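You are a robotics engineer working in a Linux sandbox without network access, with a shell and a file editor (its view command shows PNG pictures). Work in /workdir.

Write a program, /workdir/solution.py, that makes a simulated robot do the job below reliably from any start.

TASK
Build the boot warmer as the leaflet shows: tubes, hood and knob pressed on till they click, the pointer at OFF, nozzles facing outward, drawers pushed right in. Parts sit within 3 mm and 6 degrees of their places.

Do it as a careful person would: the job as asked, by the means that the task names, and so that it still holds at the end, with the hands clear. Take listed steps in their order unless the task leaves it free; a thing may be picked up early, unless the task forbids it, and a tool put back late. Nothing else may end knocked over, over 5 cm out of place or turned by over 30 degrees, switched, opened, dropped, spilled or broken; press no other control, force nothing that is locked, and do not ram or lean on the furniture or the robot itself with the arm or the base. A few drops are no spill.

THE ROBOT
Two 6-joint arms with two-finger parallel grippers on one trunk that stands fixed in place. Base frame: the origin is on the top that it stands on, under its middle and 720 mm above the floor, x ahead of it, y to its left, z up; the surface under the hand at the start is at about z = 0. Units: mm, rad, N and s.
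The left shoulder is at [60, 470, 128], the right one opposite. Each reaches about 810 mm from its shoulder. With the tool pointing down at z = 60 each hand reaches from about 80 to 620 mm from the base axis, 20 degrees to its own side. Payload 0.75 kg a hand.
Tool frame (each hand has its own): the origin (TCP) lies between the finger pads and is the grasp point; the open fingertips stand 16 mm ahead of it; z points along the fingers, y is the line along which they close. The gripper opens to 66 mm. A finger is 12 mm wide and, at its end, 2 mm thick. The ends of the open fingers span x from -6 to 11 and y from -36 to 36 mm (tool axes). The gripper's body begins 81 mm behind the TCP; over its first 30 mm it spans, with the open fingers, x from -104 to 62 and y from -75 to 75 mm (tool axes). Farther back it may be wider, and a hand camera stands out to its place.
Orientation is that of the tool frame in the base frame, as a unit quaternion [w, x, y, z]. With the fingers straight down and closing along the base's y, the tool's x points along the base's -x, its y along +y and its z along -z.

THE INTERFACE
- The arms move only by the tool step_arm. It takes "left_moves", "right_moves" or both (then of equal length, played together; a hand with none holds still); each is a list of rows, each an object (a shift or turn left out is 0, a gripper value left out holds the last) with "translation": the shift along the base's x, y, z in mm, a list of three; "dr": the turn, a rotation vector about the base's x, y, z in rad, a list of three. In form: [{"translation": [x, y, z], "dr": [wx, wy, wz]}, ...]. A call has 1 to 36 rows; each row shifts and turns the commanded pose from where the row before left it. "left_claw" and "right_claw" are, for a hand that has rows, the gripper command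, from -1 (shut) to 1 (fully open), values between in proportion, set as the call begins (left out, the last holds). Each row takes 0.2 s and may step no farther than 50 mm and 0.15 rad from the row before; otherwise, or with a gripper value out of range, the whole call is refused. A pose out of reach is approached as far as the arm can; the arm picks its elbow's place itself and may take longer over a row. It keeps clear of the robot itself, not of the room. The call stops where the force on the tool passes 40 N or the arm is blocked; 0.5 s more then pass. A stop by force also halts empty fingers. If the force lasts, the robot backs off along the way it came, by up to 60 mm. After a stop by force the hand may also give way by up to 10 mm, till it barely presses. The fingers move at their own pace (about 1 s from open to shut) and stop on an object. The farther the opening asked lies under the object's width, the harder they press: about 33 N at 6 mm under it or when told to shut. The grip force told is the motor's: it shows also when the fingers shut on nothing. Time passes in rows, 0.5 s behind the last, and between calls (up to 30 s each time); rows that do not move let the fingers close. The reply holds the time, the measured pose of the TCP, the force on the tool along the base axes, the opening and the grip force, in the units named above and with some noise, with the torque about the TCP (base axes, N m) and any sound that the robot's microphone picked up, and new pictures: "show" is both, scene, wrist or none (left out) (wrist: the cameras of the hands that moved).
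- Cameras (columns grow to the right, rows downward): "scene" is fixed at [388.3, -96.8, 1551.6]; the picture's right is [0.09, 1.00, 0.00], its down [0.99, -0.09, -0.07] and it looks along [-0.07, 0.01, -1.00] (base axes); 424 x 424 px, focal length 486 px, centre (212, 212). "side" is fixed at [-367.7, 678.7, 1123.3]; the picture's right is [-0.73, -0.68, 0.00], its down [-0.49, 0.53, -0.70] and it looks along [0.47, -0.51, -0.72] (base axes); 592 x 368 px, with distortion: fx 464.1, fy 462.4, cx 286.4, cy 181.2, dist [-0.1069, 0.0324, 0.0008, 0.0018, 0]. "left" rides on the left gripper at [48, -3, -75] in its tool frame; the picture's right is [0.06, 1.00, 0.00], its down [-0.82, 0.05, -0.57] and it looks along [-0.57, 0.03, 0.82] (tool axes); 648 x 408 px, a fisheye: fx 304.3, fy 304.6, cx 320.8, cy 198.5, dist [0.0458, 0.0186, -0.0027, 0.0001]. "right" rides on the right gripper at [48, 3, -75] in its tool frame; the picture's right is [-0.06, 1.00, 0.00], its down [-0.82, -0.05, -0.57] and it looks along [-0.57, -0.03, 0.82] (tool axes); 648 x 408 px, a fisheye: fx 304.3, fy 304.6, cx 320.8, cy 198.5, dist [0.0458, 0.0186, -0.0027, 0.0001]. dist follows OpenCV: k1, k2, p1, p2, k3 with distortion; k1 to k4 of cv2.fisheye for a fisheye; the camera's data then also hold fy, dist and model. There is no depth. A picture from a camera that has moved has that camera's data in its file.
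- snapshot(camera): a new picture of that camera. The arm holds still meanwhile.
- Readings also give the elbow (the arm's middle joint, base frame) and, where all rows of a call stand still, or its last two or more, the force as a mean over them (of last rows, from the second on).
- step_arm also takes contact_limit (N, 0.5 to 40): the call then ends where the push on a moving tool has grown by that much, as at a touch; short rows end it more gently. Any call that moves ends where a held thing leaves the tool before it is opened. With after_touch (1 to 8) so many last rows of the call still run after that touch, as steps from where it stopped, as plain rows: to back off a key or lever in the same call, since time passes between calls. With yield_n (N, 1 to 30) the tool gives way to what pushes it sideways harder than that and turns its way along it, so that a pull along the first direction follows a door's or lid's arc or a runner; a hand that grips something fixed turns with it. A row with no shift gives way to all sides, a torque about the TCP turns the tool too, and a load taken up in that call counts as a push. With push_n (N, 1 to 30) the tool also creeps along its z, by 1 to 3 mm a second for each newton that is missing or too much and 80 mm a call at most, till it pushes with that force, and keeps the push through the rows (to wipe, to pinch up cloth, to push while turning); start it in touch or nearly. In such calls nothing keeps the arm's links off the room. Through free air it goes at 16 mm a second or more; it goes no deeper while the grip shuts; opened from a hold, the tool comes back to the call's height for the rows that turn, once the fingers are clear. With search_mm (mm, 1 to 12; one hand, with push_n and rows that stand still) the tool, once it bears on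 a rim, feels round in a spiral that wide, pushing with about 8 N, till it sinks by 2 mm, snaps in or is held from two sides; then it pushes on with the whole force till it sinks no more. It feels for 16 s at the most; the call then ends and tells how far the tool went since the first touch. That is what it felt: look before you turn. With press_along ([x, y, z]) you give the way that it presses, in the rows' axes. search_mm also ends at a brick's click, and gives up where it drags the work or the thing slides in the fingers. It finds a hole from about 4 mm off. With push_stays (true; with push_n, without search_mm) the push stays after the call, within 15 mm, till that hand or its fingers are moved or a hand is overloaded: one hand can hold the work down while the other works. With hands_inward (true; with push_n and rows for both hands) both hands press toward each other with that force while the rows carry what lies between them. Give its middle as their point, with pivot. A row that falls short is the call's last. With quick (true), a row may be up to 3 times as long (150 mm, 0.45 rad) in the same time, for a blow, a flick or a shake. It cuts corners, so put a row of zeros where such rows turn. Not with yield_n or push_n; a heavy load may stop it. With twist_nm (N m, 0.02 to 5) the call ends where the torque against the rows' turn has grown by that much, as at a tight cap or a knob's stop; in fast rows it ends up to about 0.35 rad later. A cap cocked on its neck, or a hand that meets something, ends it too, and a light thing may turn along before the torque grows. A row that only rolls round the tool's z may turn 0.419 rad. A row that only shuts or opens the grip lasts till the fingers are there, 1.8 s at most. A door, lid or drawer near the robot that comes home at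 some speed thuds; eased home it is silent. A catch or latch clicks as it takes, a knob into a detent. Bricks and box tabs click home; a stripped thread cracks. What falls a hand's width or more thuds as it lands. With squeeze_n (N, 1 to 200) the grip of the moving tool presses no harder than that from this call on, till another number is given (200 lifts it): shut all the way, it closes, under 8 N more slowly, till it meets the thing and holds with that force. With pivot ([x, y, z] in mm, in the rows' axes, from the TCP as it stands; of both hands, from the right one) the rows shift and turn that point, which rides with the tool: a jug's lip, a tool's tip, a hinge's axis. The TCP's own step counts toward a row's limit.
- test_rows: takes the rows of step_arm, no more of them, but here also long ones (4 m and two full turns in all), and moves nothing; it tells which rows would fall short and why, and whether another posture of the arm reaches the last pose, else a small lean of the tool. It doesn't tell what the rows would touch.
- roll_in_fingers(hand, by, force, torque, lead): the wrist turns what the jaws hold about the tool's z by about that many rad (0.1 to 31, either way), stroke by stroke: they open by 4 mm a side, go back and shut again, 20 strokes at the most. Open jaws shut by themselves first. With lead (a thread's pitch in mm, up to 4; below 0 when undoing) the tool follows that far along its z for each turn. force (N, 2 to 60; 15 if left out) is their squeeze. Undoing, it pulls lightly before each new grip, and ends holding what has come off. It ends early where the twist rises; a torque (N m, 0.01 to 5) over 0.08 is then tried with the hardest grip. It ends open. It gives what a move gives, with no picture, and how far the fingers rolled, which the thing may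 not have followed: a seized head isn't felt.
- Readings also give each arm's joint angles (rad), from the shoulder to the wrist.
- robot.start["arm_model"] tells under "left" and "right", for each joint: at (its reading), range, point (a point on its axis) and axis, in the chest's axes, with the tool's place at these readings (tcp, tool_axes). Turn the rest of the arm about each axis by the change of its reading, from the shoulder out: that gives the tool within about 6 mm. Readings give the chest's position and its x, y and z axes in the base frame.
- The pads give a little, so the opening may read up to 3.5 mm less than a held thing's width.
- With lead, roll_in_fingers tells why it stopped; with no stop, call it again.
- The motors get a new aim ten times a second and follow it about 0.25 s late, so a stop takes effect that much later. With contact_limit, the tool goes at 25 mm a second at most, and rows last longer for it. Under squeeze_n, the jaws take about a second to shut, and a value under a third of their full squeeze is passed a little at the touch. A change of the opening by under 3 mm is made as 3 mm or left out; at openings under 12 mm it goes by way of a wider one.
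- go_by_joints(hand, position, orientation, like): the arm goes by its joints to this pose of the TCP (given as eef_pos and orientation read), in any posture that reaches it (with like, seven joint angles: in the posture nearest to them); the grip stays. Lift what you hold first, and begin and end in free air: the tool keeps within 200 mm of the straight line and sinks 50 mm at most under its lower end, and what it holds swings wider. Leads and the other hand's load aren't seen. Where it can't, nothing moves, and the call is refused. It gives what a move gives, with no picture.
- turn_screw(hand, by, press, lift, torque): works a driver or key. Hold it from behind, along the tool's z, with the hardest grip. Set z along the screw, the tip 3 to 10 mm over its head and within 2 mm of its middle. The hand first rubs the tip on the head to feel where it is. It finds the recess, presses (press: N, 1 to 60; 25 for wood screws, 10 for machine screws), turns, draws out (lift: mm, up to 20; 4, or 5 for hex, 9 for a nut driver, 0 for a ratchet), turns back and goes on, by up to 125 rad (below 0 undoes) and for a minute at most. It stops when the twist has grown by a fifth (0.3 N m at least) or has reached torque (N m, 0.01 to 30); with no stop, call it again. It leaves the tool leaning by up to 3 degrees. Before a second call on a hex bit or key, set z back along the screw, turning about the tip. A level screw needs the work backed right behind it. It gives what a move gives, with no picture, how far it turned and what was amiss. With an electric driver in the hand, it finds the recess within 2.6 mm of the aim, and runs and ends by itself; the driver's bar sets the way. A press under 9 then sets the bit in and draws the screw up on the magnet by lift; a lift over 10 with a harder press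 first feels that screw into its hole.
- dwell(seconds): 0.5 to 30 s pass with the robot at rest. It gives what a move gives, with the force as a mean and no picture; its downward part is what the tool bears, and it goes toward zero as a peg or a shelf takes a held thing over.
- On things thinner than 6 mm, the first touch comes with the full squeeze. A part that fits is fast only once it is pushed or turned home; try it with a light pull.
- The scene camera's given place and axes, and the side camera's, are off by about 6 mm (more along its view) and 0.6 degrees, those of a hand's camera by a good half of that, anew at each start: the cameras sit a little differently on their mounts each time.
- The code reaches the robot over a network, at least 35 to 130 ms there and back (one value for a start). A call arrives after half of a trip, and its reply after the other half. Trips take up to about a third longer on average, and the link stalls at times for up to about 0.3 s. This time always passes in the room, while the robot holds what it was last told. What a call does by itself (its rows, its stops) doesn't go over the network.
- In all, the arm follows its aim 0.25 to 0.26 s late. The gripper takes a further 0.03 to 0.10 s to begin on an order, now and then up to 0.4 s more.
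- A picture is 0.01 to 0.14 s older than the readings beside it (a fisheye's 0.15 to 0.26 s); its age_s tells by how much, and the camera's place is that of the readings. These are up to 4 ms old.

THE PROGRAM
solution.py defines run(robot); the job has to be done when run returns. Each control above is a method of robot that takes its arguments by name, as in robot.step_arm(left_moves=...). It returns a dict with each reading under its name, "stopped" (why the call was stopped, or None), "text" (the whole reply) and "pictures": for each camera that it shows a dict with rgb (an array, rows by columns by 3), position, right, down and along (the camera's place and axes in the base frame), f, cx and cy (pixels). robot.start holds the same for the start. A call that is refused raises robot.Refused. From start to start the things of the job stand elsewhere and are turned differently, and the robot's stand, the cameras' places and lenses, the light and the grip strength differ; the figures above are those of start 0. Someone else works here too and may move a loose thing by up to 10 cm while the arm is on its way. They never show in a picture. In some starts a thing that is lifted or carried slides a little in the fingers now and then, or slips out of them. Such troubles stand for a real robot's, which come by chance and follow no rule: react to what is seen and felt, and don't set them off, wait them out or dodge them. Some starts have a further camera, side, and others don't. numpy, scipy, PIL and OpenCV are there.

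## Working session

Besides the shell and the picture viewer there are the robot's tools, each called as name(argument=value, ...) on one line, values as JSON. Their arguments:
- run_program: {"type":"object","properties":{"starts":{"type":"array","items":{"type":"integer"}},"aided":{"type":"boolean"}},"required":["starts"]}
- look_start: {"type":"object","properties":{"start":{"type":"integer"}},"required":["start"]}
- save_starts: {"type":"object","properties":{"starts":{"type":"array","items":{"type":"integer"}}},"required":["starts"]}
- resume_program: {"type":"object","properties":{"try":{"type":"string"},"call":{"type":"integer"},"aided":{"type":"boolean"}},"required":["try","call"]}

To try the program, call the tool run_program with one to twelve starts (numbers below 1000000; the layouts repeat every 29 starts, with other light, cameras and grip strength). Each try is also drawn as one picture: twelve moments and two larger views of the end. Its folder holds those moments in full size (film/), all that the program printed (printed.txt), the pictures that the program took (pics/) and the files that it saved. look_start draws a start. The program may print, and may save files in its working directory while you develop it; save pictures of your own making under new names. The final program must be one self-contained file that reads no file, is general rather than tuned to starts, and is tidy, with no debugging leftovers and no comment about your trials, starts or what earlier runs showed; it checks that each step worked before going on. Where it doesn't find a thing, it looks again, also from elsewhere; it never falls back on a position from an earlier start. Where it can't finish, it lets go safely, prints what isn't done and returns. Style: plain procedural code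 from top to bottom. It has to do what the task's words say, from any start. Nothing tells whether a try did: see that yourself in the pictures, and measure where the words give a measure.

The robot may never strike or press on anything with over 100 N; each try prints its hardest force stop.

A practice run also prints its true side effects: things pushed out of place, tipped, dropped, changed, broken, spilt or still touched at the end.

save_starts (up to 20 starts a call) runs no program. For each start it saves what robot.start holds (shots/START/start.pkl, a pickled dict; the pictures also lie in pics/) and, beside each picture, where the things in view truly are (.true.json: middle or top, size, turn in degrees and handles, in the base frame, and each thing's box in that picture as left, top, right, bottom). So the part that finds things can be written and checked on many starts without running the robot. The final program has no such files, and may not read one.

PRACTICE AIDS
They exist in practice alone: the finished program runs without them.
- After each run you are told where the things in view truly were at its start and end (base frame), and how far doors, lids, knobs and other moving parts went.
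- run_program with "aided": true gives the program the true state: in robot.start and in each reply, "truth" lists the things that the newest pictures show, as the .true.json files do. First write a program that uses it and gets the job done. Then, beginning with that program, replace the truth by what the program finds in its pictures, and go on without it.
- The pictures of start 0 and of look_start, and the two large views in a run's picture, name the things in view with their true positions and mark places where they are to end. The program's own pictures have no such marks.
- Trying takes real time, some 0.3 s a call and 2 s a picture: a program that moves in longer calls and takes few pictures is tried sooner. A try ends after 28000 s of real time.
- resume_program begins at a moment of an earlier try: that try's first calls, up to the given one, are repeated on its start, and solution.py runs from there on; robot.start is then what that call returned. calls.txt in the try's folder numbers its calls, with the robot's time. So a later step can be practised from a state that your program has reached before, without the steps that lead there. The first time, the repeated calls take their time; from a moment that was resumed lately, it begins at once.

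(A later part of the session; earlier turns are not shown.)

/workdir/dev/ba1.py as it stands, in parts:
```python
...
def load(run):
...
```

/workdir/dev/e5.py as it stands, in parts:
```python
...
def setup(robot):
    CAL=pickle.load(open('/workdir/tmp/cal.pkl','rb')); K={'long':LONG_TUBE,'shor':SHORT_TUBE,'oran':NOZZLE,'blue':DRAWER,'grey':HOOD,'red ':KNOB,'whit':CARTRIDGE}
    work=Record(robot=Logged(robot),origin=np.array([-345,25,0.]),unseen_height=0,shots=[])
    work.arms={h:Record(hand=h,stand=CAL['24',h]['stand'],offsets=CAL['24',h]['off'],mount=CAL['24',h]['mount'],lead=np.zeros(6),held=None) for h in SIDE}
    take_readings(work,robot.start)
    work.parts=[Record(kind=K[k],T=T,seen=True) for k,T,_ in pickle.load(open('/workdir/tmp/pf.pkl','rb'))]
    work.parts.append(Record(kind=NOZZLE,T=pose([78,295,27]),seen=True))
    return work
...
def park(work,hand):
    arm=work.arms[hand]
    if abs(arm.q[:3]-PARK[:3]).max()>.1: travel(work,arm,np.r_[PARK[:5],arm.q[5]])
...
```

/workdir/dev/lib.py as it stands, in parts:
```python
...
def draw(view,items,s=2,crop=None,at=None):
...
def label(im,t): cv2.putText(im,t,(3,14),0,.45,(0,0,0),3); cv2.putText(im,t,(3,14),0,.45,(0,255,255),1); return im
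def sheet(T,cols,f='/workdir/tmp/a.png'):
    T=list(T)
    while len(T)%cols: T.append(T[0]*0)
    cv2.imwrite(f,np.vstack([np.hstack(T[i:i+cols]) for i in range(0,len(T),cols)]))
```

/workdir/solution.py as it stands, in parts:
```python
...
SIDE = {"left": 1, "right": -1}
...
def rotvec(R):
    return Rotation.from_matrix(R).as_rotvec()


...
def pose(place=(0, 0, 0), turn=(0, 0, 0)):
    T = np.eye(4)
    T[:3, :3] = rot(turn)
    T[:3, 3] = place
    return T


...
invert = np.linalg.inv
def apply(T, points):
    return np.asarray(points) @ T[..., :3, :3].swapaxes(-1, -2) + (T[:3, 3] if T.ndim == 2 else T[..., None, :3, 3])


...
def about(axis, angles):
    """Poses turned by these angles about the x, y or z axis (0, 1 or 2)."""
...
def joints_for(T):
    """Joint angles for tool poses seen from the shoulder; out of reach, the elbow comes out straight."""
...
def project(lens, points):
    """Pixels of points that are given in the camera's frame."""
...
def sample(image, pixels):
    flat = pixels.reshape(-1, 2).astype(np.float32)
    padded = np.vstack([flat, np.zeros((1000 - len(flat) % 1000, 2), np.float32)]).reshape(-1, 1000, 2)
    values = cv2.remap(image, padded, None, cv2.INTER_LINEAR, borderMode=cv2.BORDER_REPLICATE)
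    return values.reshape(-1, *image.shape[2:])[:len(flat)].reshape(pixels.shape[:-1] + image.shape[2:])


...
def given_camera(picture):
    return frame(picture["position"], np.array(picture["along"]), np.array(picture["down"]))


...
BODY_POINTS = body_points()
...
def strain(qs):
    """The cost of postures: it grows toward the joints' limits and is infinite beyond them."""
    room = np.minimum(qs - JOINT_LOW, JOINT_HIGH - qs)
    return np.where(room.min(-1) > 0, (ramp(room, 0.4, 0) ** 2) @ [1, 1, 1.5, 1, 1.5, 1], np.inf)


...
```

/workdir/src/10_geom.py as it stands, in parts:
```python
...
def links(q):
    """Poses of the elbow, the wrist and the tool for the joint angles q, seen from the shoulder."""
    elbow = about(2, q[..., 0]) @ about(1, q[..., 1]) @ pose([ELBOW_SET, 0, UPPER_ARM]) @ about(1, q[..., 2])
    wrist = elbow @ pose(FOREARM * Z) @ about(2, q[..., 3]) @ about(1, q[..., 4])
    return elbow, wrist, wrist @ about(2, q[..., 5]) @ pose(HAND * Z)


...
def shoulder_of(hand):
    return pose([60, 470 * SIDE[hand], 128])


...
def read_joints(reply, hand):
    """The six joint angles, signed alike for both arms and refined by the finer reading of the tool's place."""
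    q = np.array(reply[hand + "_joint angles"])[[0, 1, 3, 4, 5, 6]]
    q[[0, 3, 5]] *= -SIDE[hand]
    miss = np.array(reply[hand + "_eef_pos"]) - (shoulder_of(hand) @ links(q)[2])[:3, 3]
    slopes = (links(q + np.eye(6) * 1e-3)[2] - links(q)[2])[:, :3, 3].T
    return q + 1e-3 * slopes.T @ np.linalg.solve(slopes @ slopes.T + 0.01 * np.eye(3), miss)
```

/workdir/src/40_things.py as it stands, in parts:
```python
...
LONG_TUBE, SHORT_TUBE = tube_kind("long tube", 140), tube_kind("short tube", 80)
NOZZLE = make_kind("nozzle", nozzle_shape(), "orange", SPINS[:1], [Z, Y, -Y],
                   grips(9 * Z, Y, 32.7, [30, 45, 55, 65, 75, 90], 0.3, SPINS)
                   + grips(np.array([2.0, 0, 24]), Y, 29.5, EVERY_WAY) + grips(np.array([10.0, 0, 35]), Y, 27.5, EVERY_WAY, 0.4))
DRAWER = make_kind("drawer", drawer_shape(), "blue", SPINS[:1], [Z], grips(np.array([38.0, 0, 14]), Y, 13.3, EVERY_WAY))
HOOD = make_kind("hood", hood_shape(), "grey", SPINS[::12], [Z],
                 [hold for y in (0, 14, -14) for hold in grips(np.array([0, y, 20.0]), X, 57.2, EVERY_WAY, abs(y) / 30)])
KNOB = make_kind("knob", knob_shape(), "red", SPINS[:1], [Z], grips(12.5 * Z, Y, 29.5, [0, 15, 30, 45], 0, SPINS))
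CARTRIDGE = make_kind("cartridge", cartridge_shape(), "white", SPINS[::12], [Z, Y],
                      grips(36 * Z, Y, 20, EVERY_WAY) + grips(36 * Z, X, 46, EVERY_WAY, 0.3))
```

```bash
cd /workdir; sed 's/array//g; s/  */ /g' runs/009_start24/out.txt | cut -c1-220
```

```text
== cartridge call 1 cost 0.82 0.2s [-5.2 0. 39.9] [ 5. 0. -8.7] 42.0 42.0 [-0. -5. -8.7]
refit 0.96 [-0.5 -0.4 0.2 -0.5 -0.2 0. ]
settled True 6 [ 0.5 0.2 -0.5]
shut 18.7 32.7 [ 0. 0.3 -0.1]
inhand 0.62 [ 0.5 -0.2 0.2 0.5 -0.7 -0.1] vs plan [ 0.6 -0.4 -0. 0.4 0.1 -0.1] open 18.7 mid [ 33. 306.2 74.6] (([ 33., 307., 76.]), -74.0, 0)
inhand 0.73 [ 0. 0.9 0.1 -0.1 -0. 0.1] vs plan [ 0.6 0.5 0.1 0.3 0.1 -0. ] open 18.7 mid [ 43.5 -0.3 117.5] (([ 44., 0., 118.]), -90.0, 1)
fixture 0.80 [-0.1 -0.1 -0. -0.2 0.2 -0.5]
entry False 6 [-0.1 0. -0.3] [-0.2 -0.6 28.5] [-2.3 2. -0.7]
down [-0.2 -0.1 -0.2] [ 0. 0.2 15.2] [ 0.9 -1.7 1.6]
down [-0.2 -0.3 0.1] [0.1 0.1 6.3] [-0.2 -0.2 1.5]
down [-0.1 0. 0.1] [-0.1 0.3 -0.6] [ 0.6 -0.2 3.3]
down [-0.5 0.1 0.1] [ 0.2 -0.5 -1.1] [-0.1 2.9 11.6]
pushed 12 [-0.6 0. 0.1] [ 0.5 -0.6 -1.2] [ 0.5 1.6 12.1] t 31.0 (([41., -1., 81.]), -90.0, 1)
pushed 25 [-1.5 -0.2 0.2] [ 0.8 -1.2 -1.4] [-6.8 12.7 25.7] t 33.3 (([42., -1., 81.]), -90.0, 0)
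inhand 0.76 [-0.2 -0.8 0.1 0.1 0. -0.1] vs plan [ 0.5 -0.3 0.2 0.4 0.1 -0.1] open 18.7 mid [41.5 -1.1 80.1] (([42., -1., 81.]), -90.0, 0)
 #22 stopped in row 1 (left hand): the force on the tool passed its limit at 40 N (the readings are from after the stop); the commanded pose is now the measured one []
opened [-0.9 -0.1 -0.2] [-3.4 -4.6 -1.5] [ 0.6 -0.5 -1. ]
[([346.0, -27.0, 49.0], -90.0), ([346.0, -27.0, 14.0], -90.0)] left at 0.96 [41.2 -2.4 58.1] mid [41.2 -2. 80.1] (([42., -2., 81.]), -90.0, 0)
== cartridge call 24 cost 0.63 0.3s [ 0. 4. 41.1] [ 0. -2.6 -9.7] 66.0 66.0 [ 2.6 -0. -9.7]
refit 0.78 [-0.5 -0. 0.5 0.8 -1.3 -0.2]
settled True 29 [-0.6 -0.2 -0.5]
shut 44.9 32.5 [-0.7 -0.4 -0.6]
inhand 0.73 [-0.6 1.4 0.3 -0.2 0.2 -0.4] vs plan [-0.4 1.3 0.1 -0.7 0.2 -0.1] open 44.9 mid [ -76.5 -311.2 75.1] (([ -76., -311., 76.]), -23.0, 0)
inhand 0.87 [ 0.1 -0.2 0. -0.2 -0.1 0.1] vs plan [-0.3 1.1 0.1 -0.9 0.1 -0. ] open 44.9 mid [ 5.7 1.6 118.9] (([ 6., 2., 119.]), 90.0, 2)
fixture 0.76 [-0.1 0. 0.1 -1.9 -1.5 -0.5]
entry True 5 [ 0.4 -0.1 0.2] [ 0.3 0.3 29.8] [ 0.5 0.6 -0.3]
down [ 0.2 -0.3 -0.2] [-0.2 -0.7 18. ] [0. 1.6 2.5]
down [-0.3 -0.1 -0.1] [-0.2 -0.6 11.2] [1.9 2.4 2.2]
down [-0.1 0.1 0.1] [-0.1 -0.2 3.6] [1.9 1.2 1. ]
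down [-0.3 -0.2 0.2] [ 0.3 -0.2 -1.3] [-0.4 1.1 9.9]
down [ 0.1 -0.4 0.3] [ 0.5 0.2 -1.2] [-0.8 0. 15.7]
pushed 12 [ 0.1 -0.4 0.3] [ 0.6 0.2 -1.2] [-1.4 -1.5 14.2] t 71.2 (([ 5., -2., 81.]), 90.0, 0)
pushed 25 [ 0.9 -0.8 -0. ] [ 1.2 0.6 -1.7] [-4.7 -4.8 27.5] t 73.5 (([ 5., -1., 81.]), 90.0, 0)
inhand 0.59 [-1.5 0.4 -0.5 0.4 -0.1 -0.6] vs plan [-1.8 1.5 -0.4 -0.5 -0.1 -0.6] open 44.9 mid [ 5.9 -1.7 80.6] (([ 5., -1., 81.]), 90.0, 0)
opened [ 0.9 -2.1 1.6] [0.5 9.7 0.2] [ 2.6 6.3 21.2]
[([346.0, -27.0, 49.0], -90.0), ([346.0, -27.0, 14.0], -90.0)] left at 0.98 [ 4.9 -1.4 59.1] mid [ 5. -1.2 81.1] (([ 5., -1., 81.]), 90.0, 0)
== hood call 47 cost 1.66 0.3s [ 0. -5.2 23.9] [ 0. 5. -8.7] 66.0 66.0 [ 5. -0. -8.7]
refit 0.83 [ 0.4 -1. -0.3 1.3 -0.2 -1. ]
settled False 56 [-1.6 -1.6 3.2]
shut 56.9 32.7 [-1.1 -0.8 3.4]
inhand 0.84 [ 0.3 -0.3 0.4 0.3 -0.7 -0.4] vs plan [-0.1 -0.8 0.1 0.1 0.2 3.1] open 56.9 mid [-155.5 397.9 66.6] (([-156., 398., 67.]), 173.0, 9)
inhand 0.83 [ 0.1 2.8 -0. -0.7 -0.1 1.2] vs plan [-0. 2. 0.1 -0.4 0.1 4.3] open 56.9 mid [ 22.3 -2.2 131.7] (([ 22., -2., 132.]), 90.0, 2)
fixture 0.88 [-0.1 0. -0. -2.1 -1.6 -0.3]
entry False 6 [-0.1 0. -0. ] [-0.7 -0.2 32.5] [-1.3 3.1 -1.4]
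down [ 0.1 -0.2 0.2] [-0.2 1.3 18.6] [ 0.9 -2.6 0.9]
down [-0.2 0.1 -0.3] [-1.6 -0.3 11.9] [ 1.4 -1.5 1.5]
down [0.1 0. 0.1] [-0.4 1.4 3.9] [-0.4 -1. 2. ]
down [-0.2 -0.6 -0.1] [ 0.2 -0.1 1. ] [-1.1 -0.5 12.6]
down [-0.2 -0.7 -0.2] [ 0.1 -0.2 1. ] [-2.1 1.7 15.5]
pushed 12 [-0.3 -0.7 -0.2] [ 0.2 -0.3 1. ] [-3.2 3.7 11.7] t 120.3 (([24., -2., 96.]), 90.0, 0)
 #72 None ['heard: snap']
pushed 25 [-0.4 -1.4 -0.2] [-0.2 0.2 -0.1] [-7.4 5.9 26.4] t 122.6 (([23., -2., 95.]), 90.0, 0)
inhand 0.86 [ 0.4 -1.2 0.1 0.3 0. -0.3] vs plan [ 0.4 0.8 0.2 -0.2 0.1 4. ] open 56.9 mid [23.3 -1.9 94.4] (([23., -2., 95.]), 90.0, 0)
 #73 stopped in row 1 (left hand): the force on the tool passed its limit at 40 N (the readings are from after the stop); the commanded pose is now the measured one []
opened [ 0.4 0.7 -0.1] [ -0.3 -0.1 -12.3] [-1.1 1.8 -0.8]
[([346.0, -27.0, 49.0], -90.0), ([346.0, -27.0, 14.0], -90.0)] left at 0.93 [23.2 -2.1 78.7] mid [23.3 -2.1 94.3] (([23., -2., 95.]), 90.0, 0)
== knob call 75 cost 1.99 1.1s [-3. 5.2 15. ] [ 3.5 -6.1 -7.1] 42.5 51.5 [ 6.1 3.5 -7.1]
refit 0.62 [ 0.1 1.8 -1.9 1.3 -0.8 -1.2]
settled False 83 [ 3.3 -12.5 29.4]
shut 0.0 24.1 [ 1.2 -0.5 0.2]
inhand 0.27 [ 2. -2.4 0.6 0.6 -1.6 -0.2] vs plan [ 1.5 -2.5 2.1 -4.7 -0.9 30.9] open 0.0 mid [-152.2 -371.9 57.6] (([-153., -369., 15.]), 29.0, 26)
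inhand 0.01 [-0.1 -1. 0. -0.3 0.1 -0. ] vs plan [ 1.4 -3.5 2.2 -5.5 -0.7 30.8] open 0.0 mid [-44.1 1.1 105.3] (([-153., -369., 15.]), 29.0, 26)
fixture 0.86 [-0. 0.1 -0.1 -1.7 -1.7 -0.1]
entry True 5 [-0.2 0.1 0. ] [-0.3 -0.3 15.1] [-0.6 -3.1 -0.7]
down [-0.1 -0.1 -0. ] [2. 1.1 5.2] [0.2 0.7 1.6]
down [ 0.3 0. -0.6] [ 1. -1.6 -2.8] [0.9 1.2 0.9]
down [-0.1 -0.4 0.3] [ 0.7 0.1 -5.1] [1. 0.7 1.1]
down [ 0.1 -0. 0.6] [-0.8 1.3 -6.3] [0.1 0.4 1.4]
pushed 12 [ 1.1 -0.9 0.8] [ 1.9 6.5 -26.9] [ 0.1 0.3 12.4] t 169.1 (([-153., -369., 15.]), 29.0, 26)
pushed 25 [ 3.4 -2.3 1.1] [ 5.6 15. -26.2] [-0.3 -0.3 24.5] t 171.3 (([-153., -369., 15.]), 29.0, 26)
inhand 0.06 [-0.8 -1.6 -0.2 -0.4 0.6 0.1] vs plan [ 0.6 -5.1 2. -6.7 0.4 30.7] open 0.0 mid [-39.3 11.2 61.1] (([-153., -369., 15.]), 29.0, 26)
opened [ 2.7 -1.1 0.3] [ 4.2 14.4 -27.4] [-0.5 -1.3 27. ]
[([347.0, -27.0, 49.0], -90.0), ([346.0, -27.0, 14.0], -90.0)] left at 0.05 [-37.9 13. 54.3] mid [-38.1 12.7 63.3] (([-153., -369., 15.]), 29.0, 26)
== long tube call 100 cost 1.17 1.8s [ 6.5 0. 50.3] [-9.1 0. -4.2] 53.0 53.0 [ 2.3 8.8 -4.2]
refit 0.03 [-0.1 -1.1 0.8 0.6 -2. 0.1]
settled True 105 [ 0.4 0.1 -0.7]
shut 0.0 17.5 [-2.7 0.5 -0.3]
inhand 0.02 [-0. 2.7 -0.2 -0.2 -0.5 -0.4] vs plan [-0.2 3.2 -0.3 1.5 0.8 -1.2] open 0.0 mid [ 70.4 -432.8 67. ] (([ 94., -601., 18.]), 88.0, 91)
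inhand 0.07 [ 0.1 -1.4 -0.2 0.9 -1.3 0.9] vs plan [-0.1 1.8 -0.4 2.4 -0.5 -0.3] open 0.0 mid [ 48.9 -95.5 176.4] (([ 94., -601., 18.]), 88.0, 91)
fixture 0.57 [-0. -0.2 -0.1 1.1 -1. 0. ]
entry False 6 [ 0. -0.3 0.1] [-0.1 0.4 21.1] [-0.7 -0.3 1.4]
down [0. 0.2 0.2] [-0.3 0.4 8.9] [0.8 1. 1.4]
down [ 0. 0.2 -0. ] [0.9 0.6 1.7] [0.5 0.9 1.9]
down [-0.1 0.2 -0.2] [ 0.3 -0.7 -7.3] [0.3 0.5 1.4]
down [ 0.1 -0. 0.4] [-1.3 0.2 -7.1] [ 1.9 1.8 -1.6]
pushed 12 [ 0.2 -0.6 0.3] [ -0.8 -0. -40.9] [0.3 1.1 0.8] t 212.5 (([ 94., -601., 18.]), 88.0, 91)
pushed 25 [ 3. -2.1 0. ] [ 4.1 5.6 -40.8] [-12.6 -14.1 27.4] t 214.8 (([ 94., -601., 18.]), 88.0, 91)
inhand 0.02 [ 0.2 0.2 0.2 0.2 -0.2 0.3] vs plan [ 0.1 2. -0.2 2.6 -0.8 -0. ] open 0.0 mid [ 45. -94.1 100.2] (([ 94., -601., 18.]), 88.0, 91)
 #121 stopped in row 1 (right hand): the force on the tool passed its limit at 40 N (the readings are from after the stop); the commanded pose is now the measured one []
opened [ 3.6 -2.1 -0.3] [ 5.5 7.4 -40.2] [-1.3 0.5 -0.3]
[([349.0, -24.0, 49.0], -90.0), ([349.0, -24.0, 14.0], -90.0)] left at 0.06 [ 48.5 -87.9 39.7] mid [ 45. -92.9 101.4] (([ 94., -601., 18.]), 88.0, 91)
== short tube call 122 cost 0.64 0.4s [ 6. 0. 31.5] [-7.1 0. -7.1] 53.0 53.0 [ 6.1 -3.5 -7.1]
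 #123 stopped in row 31 (right hand): the arm was blocked (forearm on something outside); the commanded pose is now the measured one ['the right forearm leant on something, up to 34 N', 'hardest press of base, trunk or a
TROUBLE stopped on the way: stopped in row 31 (right hand): the arm was blocked (forearm on something outside); the commanded pose is now the measured one
 #124 None ['hardest press of base, trunk or arm so far: 34 N']
 #125 None ['hardest press of base, trunk or arm so far: 34 N']
== long tube call 125 cost 5.27 12.3s [ 4.4 0. 41.8] [-9.1 0. -4.2] 44.0 53.0 [-4.5 -7.8 -4.2]
 #126 None ['hardest press of base, trunk or arm so far: 34 N']
 #127 None ['hardest press of base, trunk or arm so far: 34 N']
refit 0.42 [ 0.9 -1.8 0.9 -0.1 0.3 -1.1]
 #128 None ['hardest press of base, trunk or arm so far: 34 N']
 #129 None ['hardest press of base, trunk or arm so far: 34 N']
 #130 None ['hardest press of base, trunk or arm so far: 34 N']
 #131 None ['hardest press of base, trunk or arm so far: 34 N']
 #132 None ['hardest press of base, trunk or arm so far: 34 N']
 #133 None ['hardest press of base, trunk or arm so far: 34 N']
settled False 133 [-0.9 -0.5 0.2]
 #134 None ['hardest press of base, trunk or arm so far: 34 N']
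shut 30.0 32.9 [-0.4 0.4 -0.4]
 #135 None ['hardest press of base, trunk or arm so far: 34 N']
inhand 0.46 [ 0.2 -1.9 -0.7 0.5 0.3 -2.9] vs plan [ 0.3 -2.1 -0.7 0.5 0.2 -1.9] open 30.0 mid [ -6.1 436.6 69.9] (([ -5., 440., 69.]), 145.0, 86)
 #136 None ['hardest press of base, trunk or arm so far: 34 N']
inhand 0.49 [ 0.7 -1. 0.8 -0.1 0.1 0.5] vs plan [ 1. -3.1 0.1 0.5 0.4 -1.3] open 30.0 mid [ 45.5 92. 170.9] (([ 44., 90., 168.]), -168.0, 2)
fixture 0.79 [-0.1 -0.1 -0. 2.2 -0.3 -0.5]
 #137 None ['hardest press of base, trunk or arm so far: 34 N']
 #138 None ['hardest press of base, trunk or arm so far: 34 N']
 #139 None ['hardest press of base, trunk or arm so far: 34 N']
 #140 None ['hardest press of base, trunk or arm so far: 34 N']
 #141 None ['hardest press of base, trunk or arm so far: 34 N']
 #142 None ['hardest press of base, trunk or arm so far: 34 N']
entry False 6 [0.4 0.2 0.2] [ 1.5 2.2 17.5] [ 1.4 -2.1 0.7]
 #143 None ['hardest press of base, trunk or arm so far: 34 N']
down [ 0.2 -0.4 0.3] [1.8 1.8 7.6] [ 0.3 -1.4 0.8]
 #144 None ['hardest press of base, trunk or arm so far: 34 N']
down [-0.4 0.1 0.5] [1.8 0.9 5. ] [-0.1 2.2 6.4]
 #145 None ['hardest press of base, trunk or arm so far: 34 N']
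down [-0.7 0.1 0.5] [2. 0.8 4.9] [-0.7 4.8 12.7]
 #146 None ['hardest press of base, trunk or arm so far: 34 N']
pushed 12 [-0.7 0.2 0.5] [1.9 0.7 4.8] [ 0.2 4. 12.6] t 273.4 (([ 46., 95., 142.]), -168.0, 0)
 #147 None ['heard: snap', 'hardest press of base, trunk or arm so far: 34 N']
pushed 25 [-1.7 0.5 0.7] [1.9 0.3 3.9] [-5.7 12.9 25.4] t 275.7 (([ 47., 95., 141.]), -167.0, 0)
inhand 0.48 [ 0.6 1.6 -0.3 -0.1 -0.1 -0.8] vs plan [ 1.6 -1.5 -0.3 0.4 0.3 -2.1] open 30.0 mid [ 47.8 97.5 144.6] (([ 47., 95., 141.]), -167.0, 0)
 #148 None ['hardest press of base, trunk or arm so far: 34 N']
opened [ 2.2 -0.2 -1.1] [ -3.1 1.9 -25. ] [ 0.2 -0.2 1.4]
 #149 None ['hardest press of base, trunk or arm so far: 34 N']
[([349.0, -25.0, 49.0], -90.0), ([349.0, -25.0, 14.0], -90.0)] left at 0.49 [47.6 96.8 82.2] mid [ 48.1 97.9 144.2] (([ 47., 95., 141.]), -167.0, 0)
== nozzle call 149 cost 1.87 0.8s [10.8 0. 41.4] [-5. 0. -8.7] 49.5 49.5 [-0. -5. -8.7]
 #150 None ['hardest press of base, trunk or arm so far: 34 N']
 #151 None ['hardest press of base, trunk or arm so far: 34 N']
refit 0.30 [-1.2 -1. -0.8 2.8 0.5 -1.4]
 #152 None ['hardest press of base, trunk or arm so far: 34 N']
 #153 None ['hardest press of base, trunk or arm so far: 34 N']
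 #154 None ['hardest press of base, trunk or arm so far: 34 N']
 #155 None ['hardest press of base, trunk or arm so far: 34 N']
settled True 155 [-0.2 0.3 0.5]
 #156 None ['hardest press of base, trunk or arm so far: 34 N']
shut 28.1 33.2 [-5.1 2.1 0.3]
 #157 None ['hardest press of base, trunk or arm so far: 34 N']
inhand 0.43 [ 0.2 -1.9 1.8 1. -0.8 -1.8] vs plan [ 0. -1.8 1.7 1.1 -0.6 -1.5] open 28.1 mid [ 97. 296.1 89.6] (([ 96., 296., 91.]), 0.0, 1)
 #158 None ['hardest press of base, trunk or arm so far: 34 N']
inhand 0.47 [ 0.1 0. -0.7 0.1 0.2 -0.1] vs plan [ 0.1 -1.8 1. 1.2 -0.4 -1.6] open 28.1 mid [ 48. 108.7 275.3] (([ 48., 108., 276.]), 92.0, 6)
fixture 0.90 [-0.1 0. 0. -0.3 -3.1 -0.7]
 #159 None ['hardest press of base, trunk or arm so far: 34 N']
 #160 None ['hardest press of base, trunk or arm so far: 34 N']
 #161 None ['hardest press of base, trunk or arm so far: 34 N']
 #162 None ['hardest press of base, trunk or arm so far: 34 N']
 #163 None ['hardest press of base, trunk or arm so far: 34 N']
entry True 5 [ 0.1 -0.1 -0.1] [-0.2 0.5 21. ] [-3. 2.5 -2.3]
 #164 None ['hardest press of base, trunk or arm so far: 34 N']
down [-0. -0.4 -0. ] [ 0.9 1. 11.6] [ 3.8 -3.2 0.9]
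 #165 None ['hardest press of base, trunk or arm so far: 34 N']
down [ 0.2 -0.1 0.2] [0.9 1.1 2. ] [ 4.2 -2.7 3. ]
 #166 None ['hardest press of base, trunk or arm so far: 34 N']
down [-0.3 -0.4 0.3] [0.8 0.8 0.7] [ 4. -1.3 6.8]
 #167 None ['hardest press of base, trunk or arm so far: 34 N']
pushed 12 [-1.6 -1.3 0.6] [1.3 0.4 0.9] [ 2.4 2.2 12.2] t 308.9 (([ 46., 111., 241.]), 93.0, 0)
 #168 None ['hardest press of base, trunk or arm so far: 34 N']
pushed 25 [-4.1 -2.5 1.4] [ 2.2 -1.8 1.2] [ 0.1 5.8 26.4] t 311.2 (([ 46., 110., 241.]), 93.0, 0)
inhand 0.17 [-0.6 1.1 2.3 0.2 -0.6 -0.2] vs plan [-0.4 -0.6 3.4 1.4 -1. -1.8] open 28.1 mid [ 46.4 111.7 240.2] (([ 46., 110., 241.]), 93.0, 0)
 #169 None ['hardest press of base, trunk or arm so far: 34 N']
opened [-0. -2.3 -1.6] [ -3.1 -1.5 -28. ] [-0.9 -0.4 1.6]
 #170 None ['hardest press of base, trunk or arm so far: 34 N']
[([349.0, -25.0, 49.0], -90.0), ([349.0, -25.0, 14.0], -90.0)] left at 0.09 [ 46.1 96.2 218.5] mid [ 45.9 112.5 239.7] (([ 41., 115., 241.]), 104.0, 10)
== drawer call 170 cost 0.26 0.2s [42. 0. 19.1] [-2.6 0. -9.7] 35.3 35.3 [-0. -2.6 -9.7]
 #171 None ['hardest press of base, trunk or arm so far: 34 N']
 #172 None ['hardest press of base, trunk or arm so far: 34 N']
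refit 0.67 [-0.9 -4.1 -0.7 1.3 0. 1.1]
 #173 None ['hardest press of base, trunk or arm so far: 34 N']
 #174 None ['hardest press of base, trunk or arm so far: 34 N']
 #175 None ['hardest press of base, trunk or arm so far: 34 N']
settled True 175 [0.4 0.3 0.6]
 #176 None ['hardest press of base, trunk or arm so far: 34 N']
shut 12.9 32.8 [-0.6 -0.9 0.7]
 #177 None ['hardest press of base, trunk or arm so far: 34 N']
inhand 0.65 [ 0.3 -2.3 0.5 0.9 -0.6 -1.6] vs plan [-0.1 -2.3 0.2 0.6 0.2 -0.5] open 12.9 mid [-155. 198. 63.] (([-155., 198., 63.]), 73.0, 10)
 #178 None ['hardest press of base, trunk or arm so far: 34 N']
inhand 0.64 [ 0. 0.2 0.1 -0. -0.1 0. ] vs plan [-0. -2.1 0.4 0.5 0.1 -0.5] open 12.9 mid [ -1.2 198.7 28. ] (([ -1., 198., 29.]), 91.0, 2)
fixture 0.80 [-0. 0. -0.1 0.1 -2.9 -0.9]
 #179 None ['hardest press of base, trunk or arm so far: 34 N']
 #180 None ['hardest press of base, trunk or arm so far: 34 N']
 #181 None ['hardest press of base, trunk or arm so far: 34 N']
entry True 3 [0. 0. 0.1] [-0.3 73.8 -0.4] [ 0.2 -0.2 -1.2]
 #182 None ['hardest press of base, trunk or arm so far: 34 N']
in 72 [ 0.1 -0.1 -0.1] [-1.1 72.3 -0.2] [-1.9 1.4 -0.9] (([ 2., 181., 29.]), 90.0, 3) [[349.0, -25.0, 49.0]]
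 #183 None ['hardest press of base, trunk or arm so far: 34 N']
in 68 [ 0.1 -0.2 -0. ] [-0.5 68.6 -0.1] [-2.4 2.5 -0.2] (([ 3., 177., 29.]), 90.0, 3) [[349.0, -25.0, 49.0]]
 #184 None ['hardest press of base, trunk or arm so far: 34 N']
in 66 [-0.1 -0.1 -0. ] [-0.2 65. 0.2] [-2.7 2.3 -1.2] (([ 3., 174., 30.]), 90.0, 3) [[349.0, -25.0, 49.0]]
 #185 None ['hardest press of base, trunk or arm so far: 34 N']
in 62 [ 0.1 0.3 -0.2] [ 0.4 60.6 -1.4] [-1.9 1.9 -0.3] (([ 4., 170., 28.]), 90.0, 2) [[349.0, -25.0, 49.0]]
 #186 None ['hardest press of base, trunk or arm so far: 34 N']
in 54 [ 0.1 0.3 -0.1] [ 0.4 53.9 -1.5] [-2.9 1.3 -0.6] (([ 4., 163., 28.]), 90.0, 2) [[349.0, -25.0, 49.0]]
 #187 None ['hardest press of base, trunk or arm so far: 34 N']
in 40 [-0. -0.1 -0.1] [ 1.2 37.7 -1. ] [-3.2 2.2 1.8] (([ 4., 147., 28.]), 90.0, 3) [[349.0, -25.0, 49.0]]
 #188 None ['hardest press of base, trunk or arm so far: 34 N']
in 24 [-0.1 -0.1 0. ] [ 1.2 23.5 -0.5] [-2.6 2.9 2.9] (([ 4., 132., 29.]), 90.0, 3) [[349.0, -25.0, 49.0]]
 #189 None ['hardest press of base, trunk or arm so far: 34 N']
in 10 [-0.1 -0. -0. ] [1.1 9.1 0.2] [-2.9 3.3 2.5] (([ 4., 118., 30.]), 90.0, 3) [[349.0, -25.0, 49.0]]
 #190 None ['hardest press of base, trunk or arm so far: 34 N']
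in 3 [0. 0. 0.1] [1.3 3.4 0.3] [-3.3 4.8 3.6] (([ 5., 112., 30.]), 90.0, 3) [[349.0, -25.0, 49.0]]
 #191 None ['hardest press of base, trunk or arm so far: 34 N']
in 0 [0.1 0. 0.1] [1.6 0.9 0.5] [-5.6 7.1 5.4] (([ 5., 110., 30.]), 90.0, 3) [[349.0, -25.0, 49.0]]
 #192 None ['hardest press of base, trunk or arm so far: 34 N']
in -2 [0.4 0.1 0.1] [1.8 0.9 0.3] [-7.9 13.2 10.9] (([ 5., 110., 30.]), 90.0, 2) [[349.0, -25.0, 49.0]]
 #193 None ['hardest press of base, trunk or arm so far: 34 N']
opened [ 0.3 -0.2 0.1] [ 1.5 -3.7 -2.8] [-1.4 3.8 0.1]
 #194 None ['hardest press of base, trunk or arm so far: 34 N']
[([349.0, -25.0, 49.0], -90.0), ([349.0, -25.0, 14.0], -90.0)] left at 0.56 [ 4. 108.7 18. ] mid [ 4.1 108.9 30.6] (([ 5., 109., 29.]), 90.0, 0)
```

```bash
cd /workdir; cat > tmp/v2.py <<'E'
exec(open('dev/lib.py').read())
log,shots=pickle.load(open('runs/009_start24/log.pkl','rb')); K={k.name:k for k in(LONG_TUBE,SHORT_TUBE,NOZZLE,DRAWER,HOOD,KNOB,CARTRIDGE)}
T=[]
for i in (25,26,27,30,31,32,34,15):
    c,lens,cam,cov,n,P=shots[i]; v=Record(colour=c.astype(np.float32),lens=lens,camera=cam,covers=cov); T.append(label(draw(v,[(K[n].model,P)],1)[:330,110:530].copy(),n+str(i)))
sheet(T,4)
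for i,h in ((56,'left'),(83,'right'),(122,'right'),(123,'right')):
    r=log[i-1][2]; q=read_joints(r,h); e,w,t=links(q); S=shoulder_of(h); print(i,q,(S@e)[:3,3],(S@w)[:3,3],(S@t)[:3,3],t[:3,2],t[:3,0])
print(log[122][2]['text'][-400:])
E
python tmp/v2.py
```

```text
56 [-1.15 -0.12  2.56  0.48  1.14  0.25] [ 69.37 448.84 432.98] [147.79 271.68 203.92] [195.7  368.4   35.79] [ 0.24  0.48 -0.84] [0.07 0.86 0.51]
83 [-0.06 -0.29  2.6   0.37  1.18  0.19] [  31.86 -468.34  432.55] [ 251.85 -481.29  228.99] [ 195.74 -410.3    50.86] [-0.28  0.36 -0.89] [-0.84  0.37  0.41]
122 [0.42 0.16 2.29 1.81 0.85 0.73] [ 156.2  -427.48  415.2 ] [ 331.33 -350.07  184.25] [ 373.77 -171.5   105.3 ] [ 0.21  0.89 -0.4 ] [0.08 0.39 0.92]
123 [-0.43  0.18  2.04  0.62  1.67 -2.19] [ 162.85 -517.3   412.13] [ 379.92 -617.11  230.7 ] [ 324.4  -464.5   114.31] [-0.28  0.76 -0.58] [-0.13 -0.63 -0.77]
about the tool's z of: [5.236, -0.873]
the right forearm leant on something, up to 34 N
chest position: [-0.0, -0.1, 128.1]
chest axes: [[1.0, 0.0, 0.0], [0.0, 1.0, 0.0], [0.0, 0.0, 1.0]]
hardest press of base, trunk or arm so far: 34 N
stops so far: 4, the hardest at 40 N
stopped in row 31 (right hand): the arm was blocked (forearm on something outside); the commanded pose is now the measured one
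```

View /workdir/tmp/a.png

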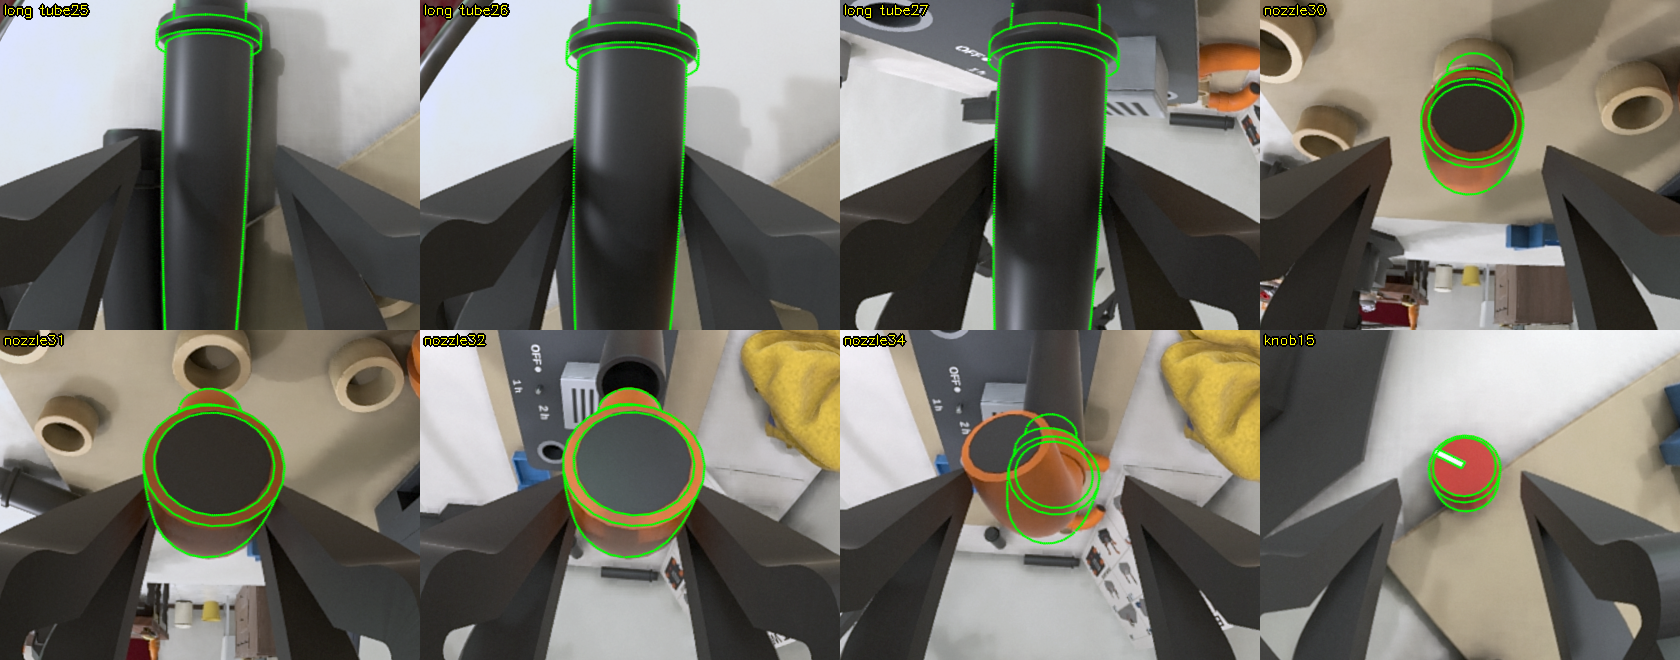

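View /workdir/runs/009_start24/film.png

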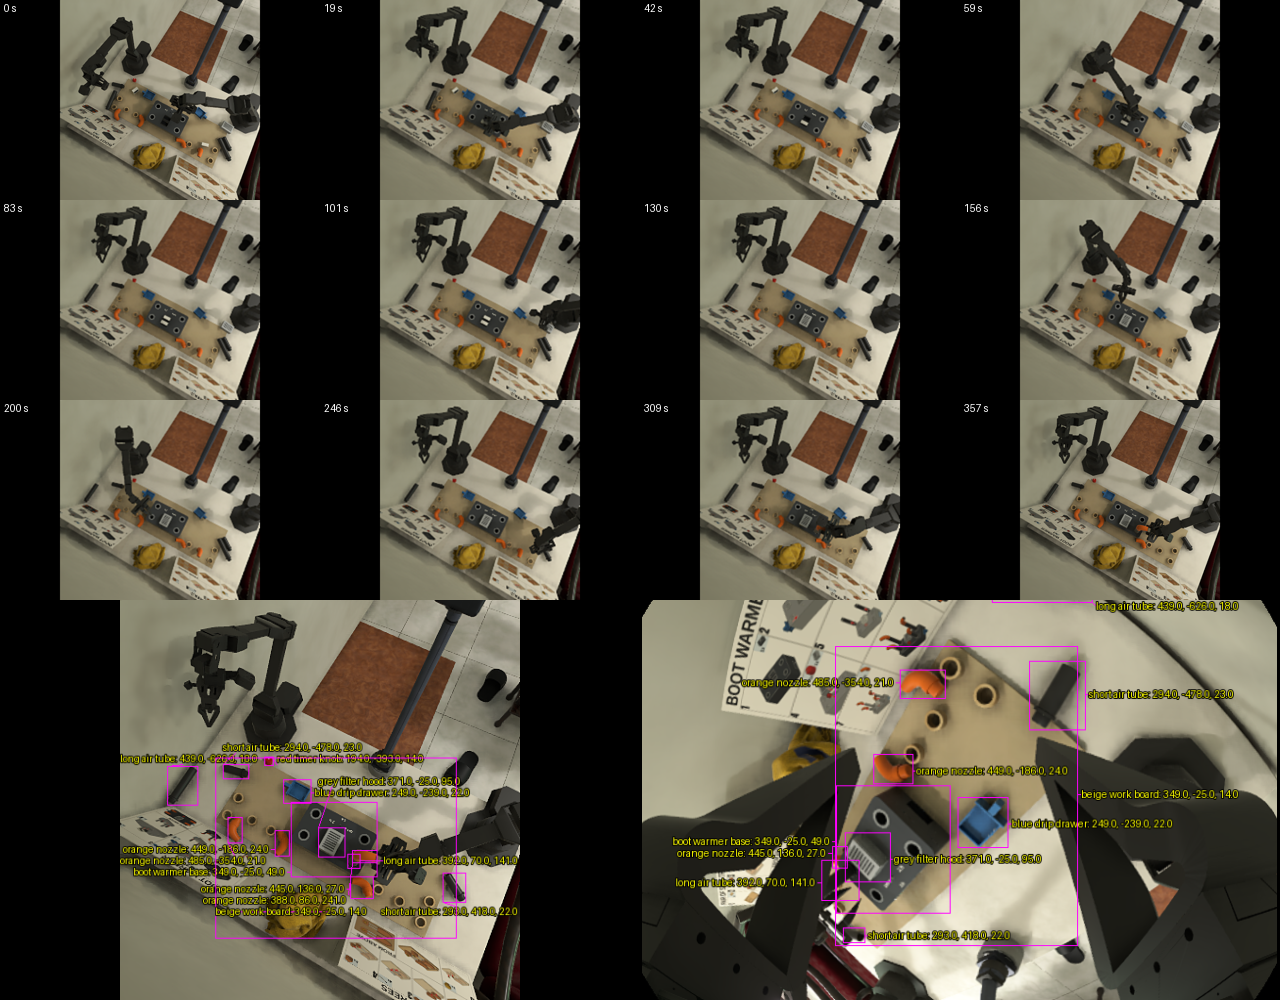

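```bash
cd /workdir; cat > dev/e6.py <<'E'

def run(robot):
    work=setup(robot); park(work,'right'); park(work,'left'); rng=np.random.default_rng(0); out=[]
    for h in SIDE:
        arm=work.arms[h]; S=shoulder_of(h); n=0
        while n<150:
            a=rng.uniform(-1.7,.4)*SIDE[h]; r=rng.uniform(110,230) if n<115 else rng.uniform(330,520)
            if n>=115: a=rng.uniform(-1.75,-1.3)*SIDE[h]
            T=pose([r*np.cos(a),r*np.sin(a),rng.uniform(-118,-50)])@about(2,rng.uniform(-3.14,3.14))@about(1,np.pi-rng.uniform(0,1))@about(2,rng.uniform(-3.14,3.14))
            q=joints_for(T); q1=joints_for(pose([0,0,60])@T@pose(-60*Z))
            if strain(q)>9 or strain(q1)>9 or abs(q-q1).max()>1 or (apply(T,BODY_POINTS)[:,2]<-125).any(): continue
            qs=np.vstack([np.linspace(arm.q,q1,19),np.linspace(q1,q,19)[1:]]); t=links(qs)[2]
            rows=[{"translation":(b[:3,3]-a[:3,3]).tolist(),"dr":rotvec(b[:3,:3]@a[:3,:3].T).tolist()} for a,b in zip(t,t[1:])]
            try: rr=robot.test_rows(**{h+'_moves':rows}); out.append((h,qs,{k:v for k,v in rr.items() if k not in('truth','pictures')}))
            except robot.Refused as e: out.append((h,qs,dict(text='REF '+str(e))))
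            n+=1
    pickle.dump(out,open('log.pkl','wb'))
E
cat src/*.py dev/e5.py dev/e6.py > solution.py
cat > tmp/w1.py <<'E'
exec(open('dev/lib.py').read())
TR=pickle.load(open('tmp/T.pkl','rb')); T=[]; seen={}
import json
for st in range(29):
    B=[t['centre'] for t in TR[st]+json.load(open(f'shots/{st}/pics/000_scene.true.json'))['things'] if 'base' in t['name']][0]
    seen.setdefault(tuple(B[:2]),[]).append(st)
print(seen)
for B,sts in seen.items():
    p=pickle.load(open(f'shots/{sts[-1]}/start.pkl','rb'))['pictures']['scene']; s=.5
    y,x=np.meshgrid(np.arange(-760,760,1/s),np.arange(-460,420,1/s)); P=np.stack([x+B[0],y+B[1],0*x],-1)
    im=np.ascontiguousarray(sample(p['rgb'].astype(np.float32),project(p,apply(invert(given_camera(p)),P)))[...,::-1]); im=(np.clip(im/np.percentile(im,97),0,1)**.7*255).astype(np.uint8)
    for yy in(-620,620): cv2.line(im,(int((yy+760)*s),0),(int((yy+760)*s),500),(0,255,0))
    for xx in(-400,175): cv2.line(im,(0,int((xx+460)*s)),(800,int((xx+460)*s)),(0,255,0))
    T.append(label(im,str((B,sts[-1]))))
sheet(T,2)
E
python tmp/w1.py
```

```text
Traceback (most recent call last):
  File "/workdir/tmp/w1.py", line 5, in <module>
    B=[t['centre'] for t in TR[st]+json.load(open(f'shots/{st}/pics/000_scene.true.json'))['things'] if 'base' in t['name']][0]
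      ~~~~~~~~~~~~~~~~~~~~~~~~~~~~~~~~~~~~~~~~~~~~~~~~~~~~~~~~~~~~~~~~~~~~~~~~~~~~~~~~~~~~~~~~~~~~~~~~~~~~~~~~~~~~~~~~~~~~~~^^^
IndexError: list index out of range
```

View /workdir/tmp/a.png

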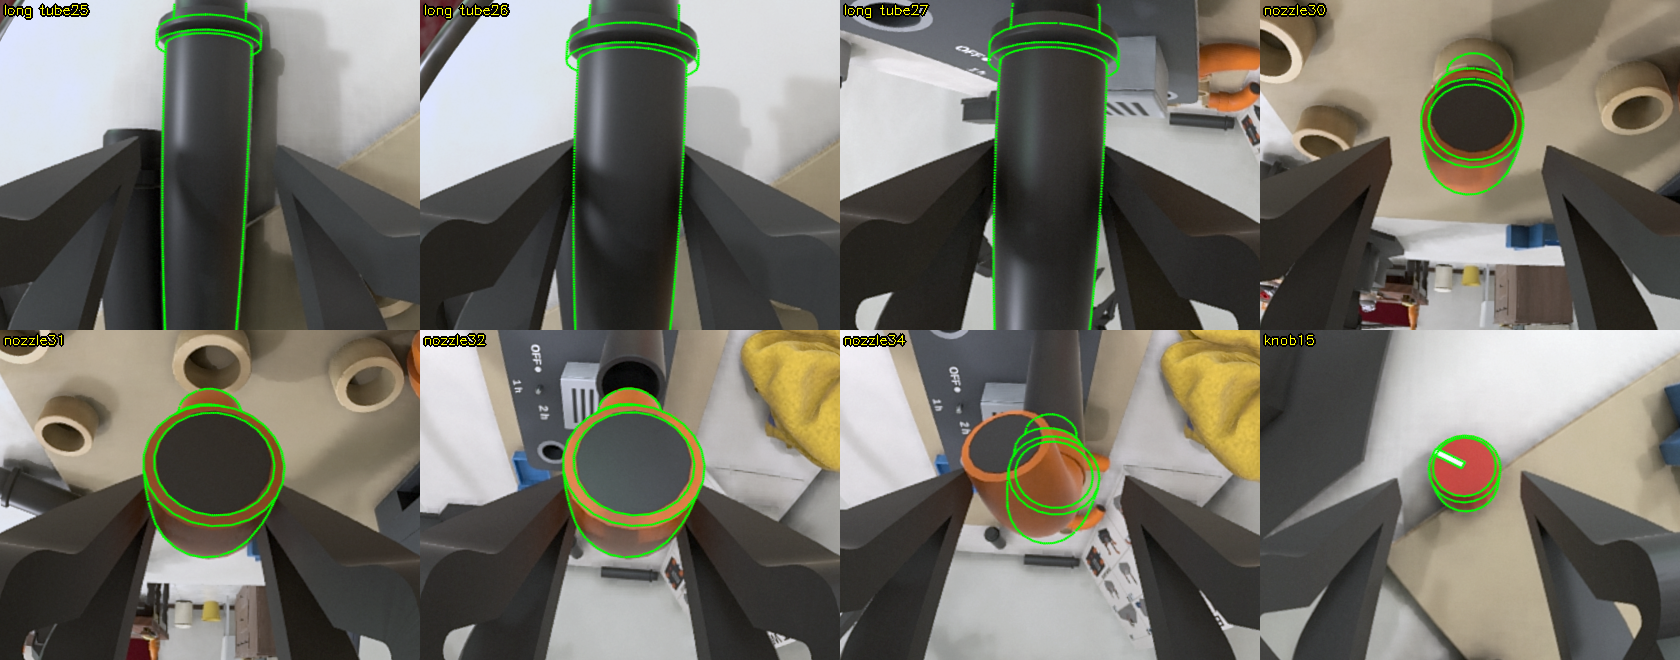

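run_program(starts=[24])

```text
start 24: the program ran to its end; ended at 56 s after 302 calls; force stops 0; side effects: none; picture: runs/010_start24/film.png
truly, at the start (base frame, mm): orange nozzle middle [442.0, 135.0, 27.0], turned -52.0 degrees; orange nozzle middle [445.0, -187.0, 24.0], turned -32.0 degrees; orange nozzle middle [439.0, 270.0, 49.0], turned 0.0 degrees; orange nozzle middle [484.0, -354.0, 21.0], turned 78.0 degrees; white filter cartridge middle [376.0, 281.0, 31.0], turned -74.0 degrees; blue drip drawer middle [187.0, 172.0, 20.0], turned 74.0 degrees; white filter cartridge middle [266.0, -336.0, 31.0], turned -22.0 degrees; blue drip drawer middle [245.0, -239.0, 22.0], turned -90.0 degrees; long air tube middle [338.0, 415.0, 23.0], turned 142.0 degrees; long air tube middle [417.0, -456.0, 23.0], turned -168.0 degrees; short air tube middle [296.0, 416.0, 22.0], turned 136.0 degrees; short air tube middle [291.0, -477.0, 23.0], turned -20.0 degrees; grey filter hood middle [189.0, 374.0, 21.0], turned 174.0 degrees; red timer knob middle [192.0, -393.0, 15.0], turned 31.0 degrees; boot warmer base middle [345.0, -25.0, 49.0], turned -90.0 degrees; beige work board middle [345.0, -25.0, 14.0], turned -90.0 degrees
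truly, at the end (base frame, mm): orange nozzle middle [442.0, 135.0, 27.0], turned -52.0 degrees; orange nozzle middle [445.0, -187.0, 24.0], turned -32.0 degrees; orange nozzle middle [439.0, 270.0, 49.0], turned 0.0 degrees; orange nozzle middle [484.0, -354.0, 21.0], turned 78.0 degrees; white filter cartridge middle [376.0, 281.0, 31.0], turned -74.0 degrees; blue drip drawer middle [187.0, 172.0, 20.0], turned 74.0 degrees; white filter cartridge middle [266.0, -336.0, 31.0], turned -22.0 degrees; blue drip drawer middle [245.0, -239.0, 22.0], turned -90.0 degrees; long air tube middle [338.0, 415.0, 23.0], turned 142.0 degrees; long air tube middle [417.0, -456.0, 23.0], turned -168.0 degrees; short air tube middle [296.0, 416.0, 22.0], turned 136.0 degrees; short air tube middle [291.0, -477.0, 23.0], turned -20.0 degrees; grey filter hood middle [189.0, 374.0, 21.0], turned 174.0 degrees; red timer knob middle [192.0, -393.0, 15.0], turned 31.0 degrees
```

```bash
cd /workdir; sed -i "s/if 'base' in t\['name'\]\]\[0\]/if 'base' in t['name'] or 'board' in t['name']]\n    if not B: continue\n    B=B[0]/" tmp/w1.py; python tmp/w1.py && python - <<'E'
import pickle,re,collections
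out=pickle.load(open('runs/010_start24/log.pkl','rb'))
print(out[0][2].keys())
c=collections.Counter(re.sub(r'-?[\d.]+','#',o[2]['text'])[:260] for o in out)
for k,n in c.most_common(7): print(n,repr(k))
E
```

```text
{(345.0, -25.0): [0, 2, 3, 5, 7, 8, 10, 12, 13, 16, 19, 20, 22, 23, 24, 26, 28], (345.0, 25.0): [1, 6, 14, 15, 25], (295.0, 25.0): [4, 17, 21, 27], (345.0, -75.0): [11, 18]}
dict_keys(['stopped', 'text', 'every row is in reach'])
183 'every row is in reach'
7 "right hand would fall short: row #, # (row #: the arm would meet the robot's body; short by # mm and # rad; no clear posture reaches the last pose from here; it does with the tool turned by [#, #, #] rad about the base axes)"
5 "left hand would fall short: row #, #, # (row #: the arm would meet the robot's body; short by # mm and # rad; no clear posture reaches the last pose from here; it does with the tool turned by [#, #, #] rad about the base axes)"
5 "right hand would fall short: row #, #, #, #, #, # (row #: the arm would meet the robot's body; short by # mm and # rad; no clear posture reaches the last pose from here; it does with the tool turned by [#, #, #] rad about the base axes)"
4 "left hand would fall short: row #, #, #, #, #, #, #, # (row #: the arm would meet the robot's body; short by # mm and # rad; no clear posture reaches the last pose from here)"
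4 "left hand would fall short: row #, # (row #: the arm would meet the robot's body; short by # mm and # rad; no clear posture reaches the last pose from here; it does with the tool turned by [#, #, #] rad about the base axes)"
4 "left hand would fall short: row #, #, #, # (row #: the arm would meet the robot's body; short by # mm and # rad; no clear posture reaches the last pose from here)"
```

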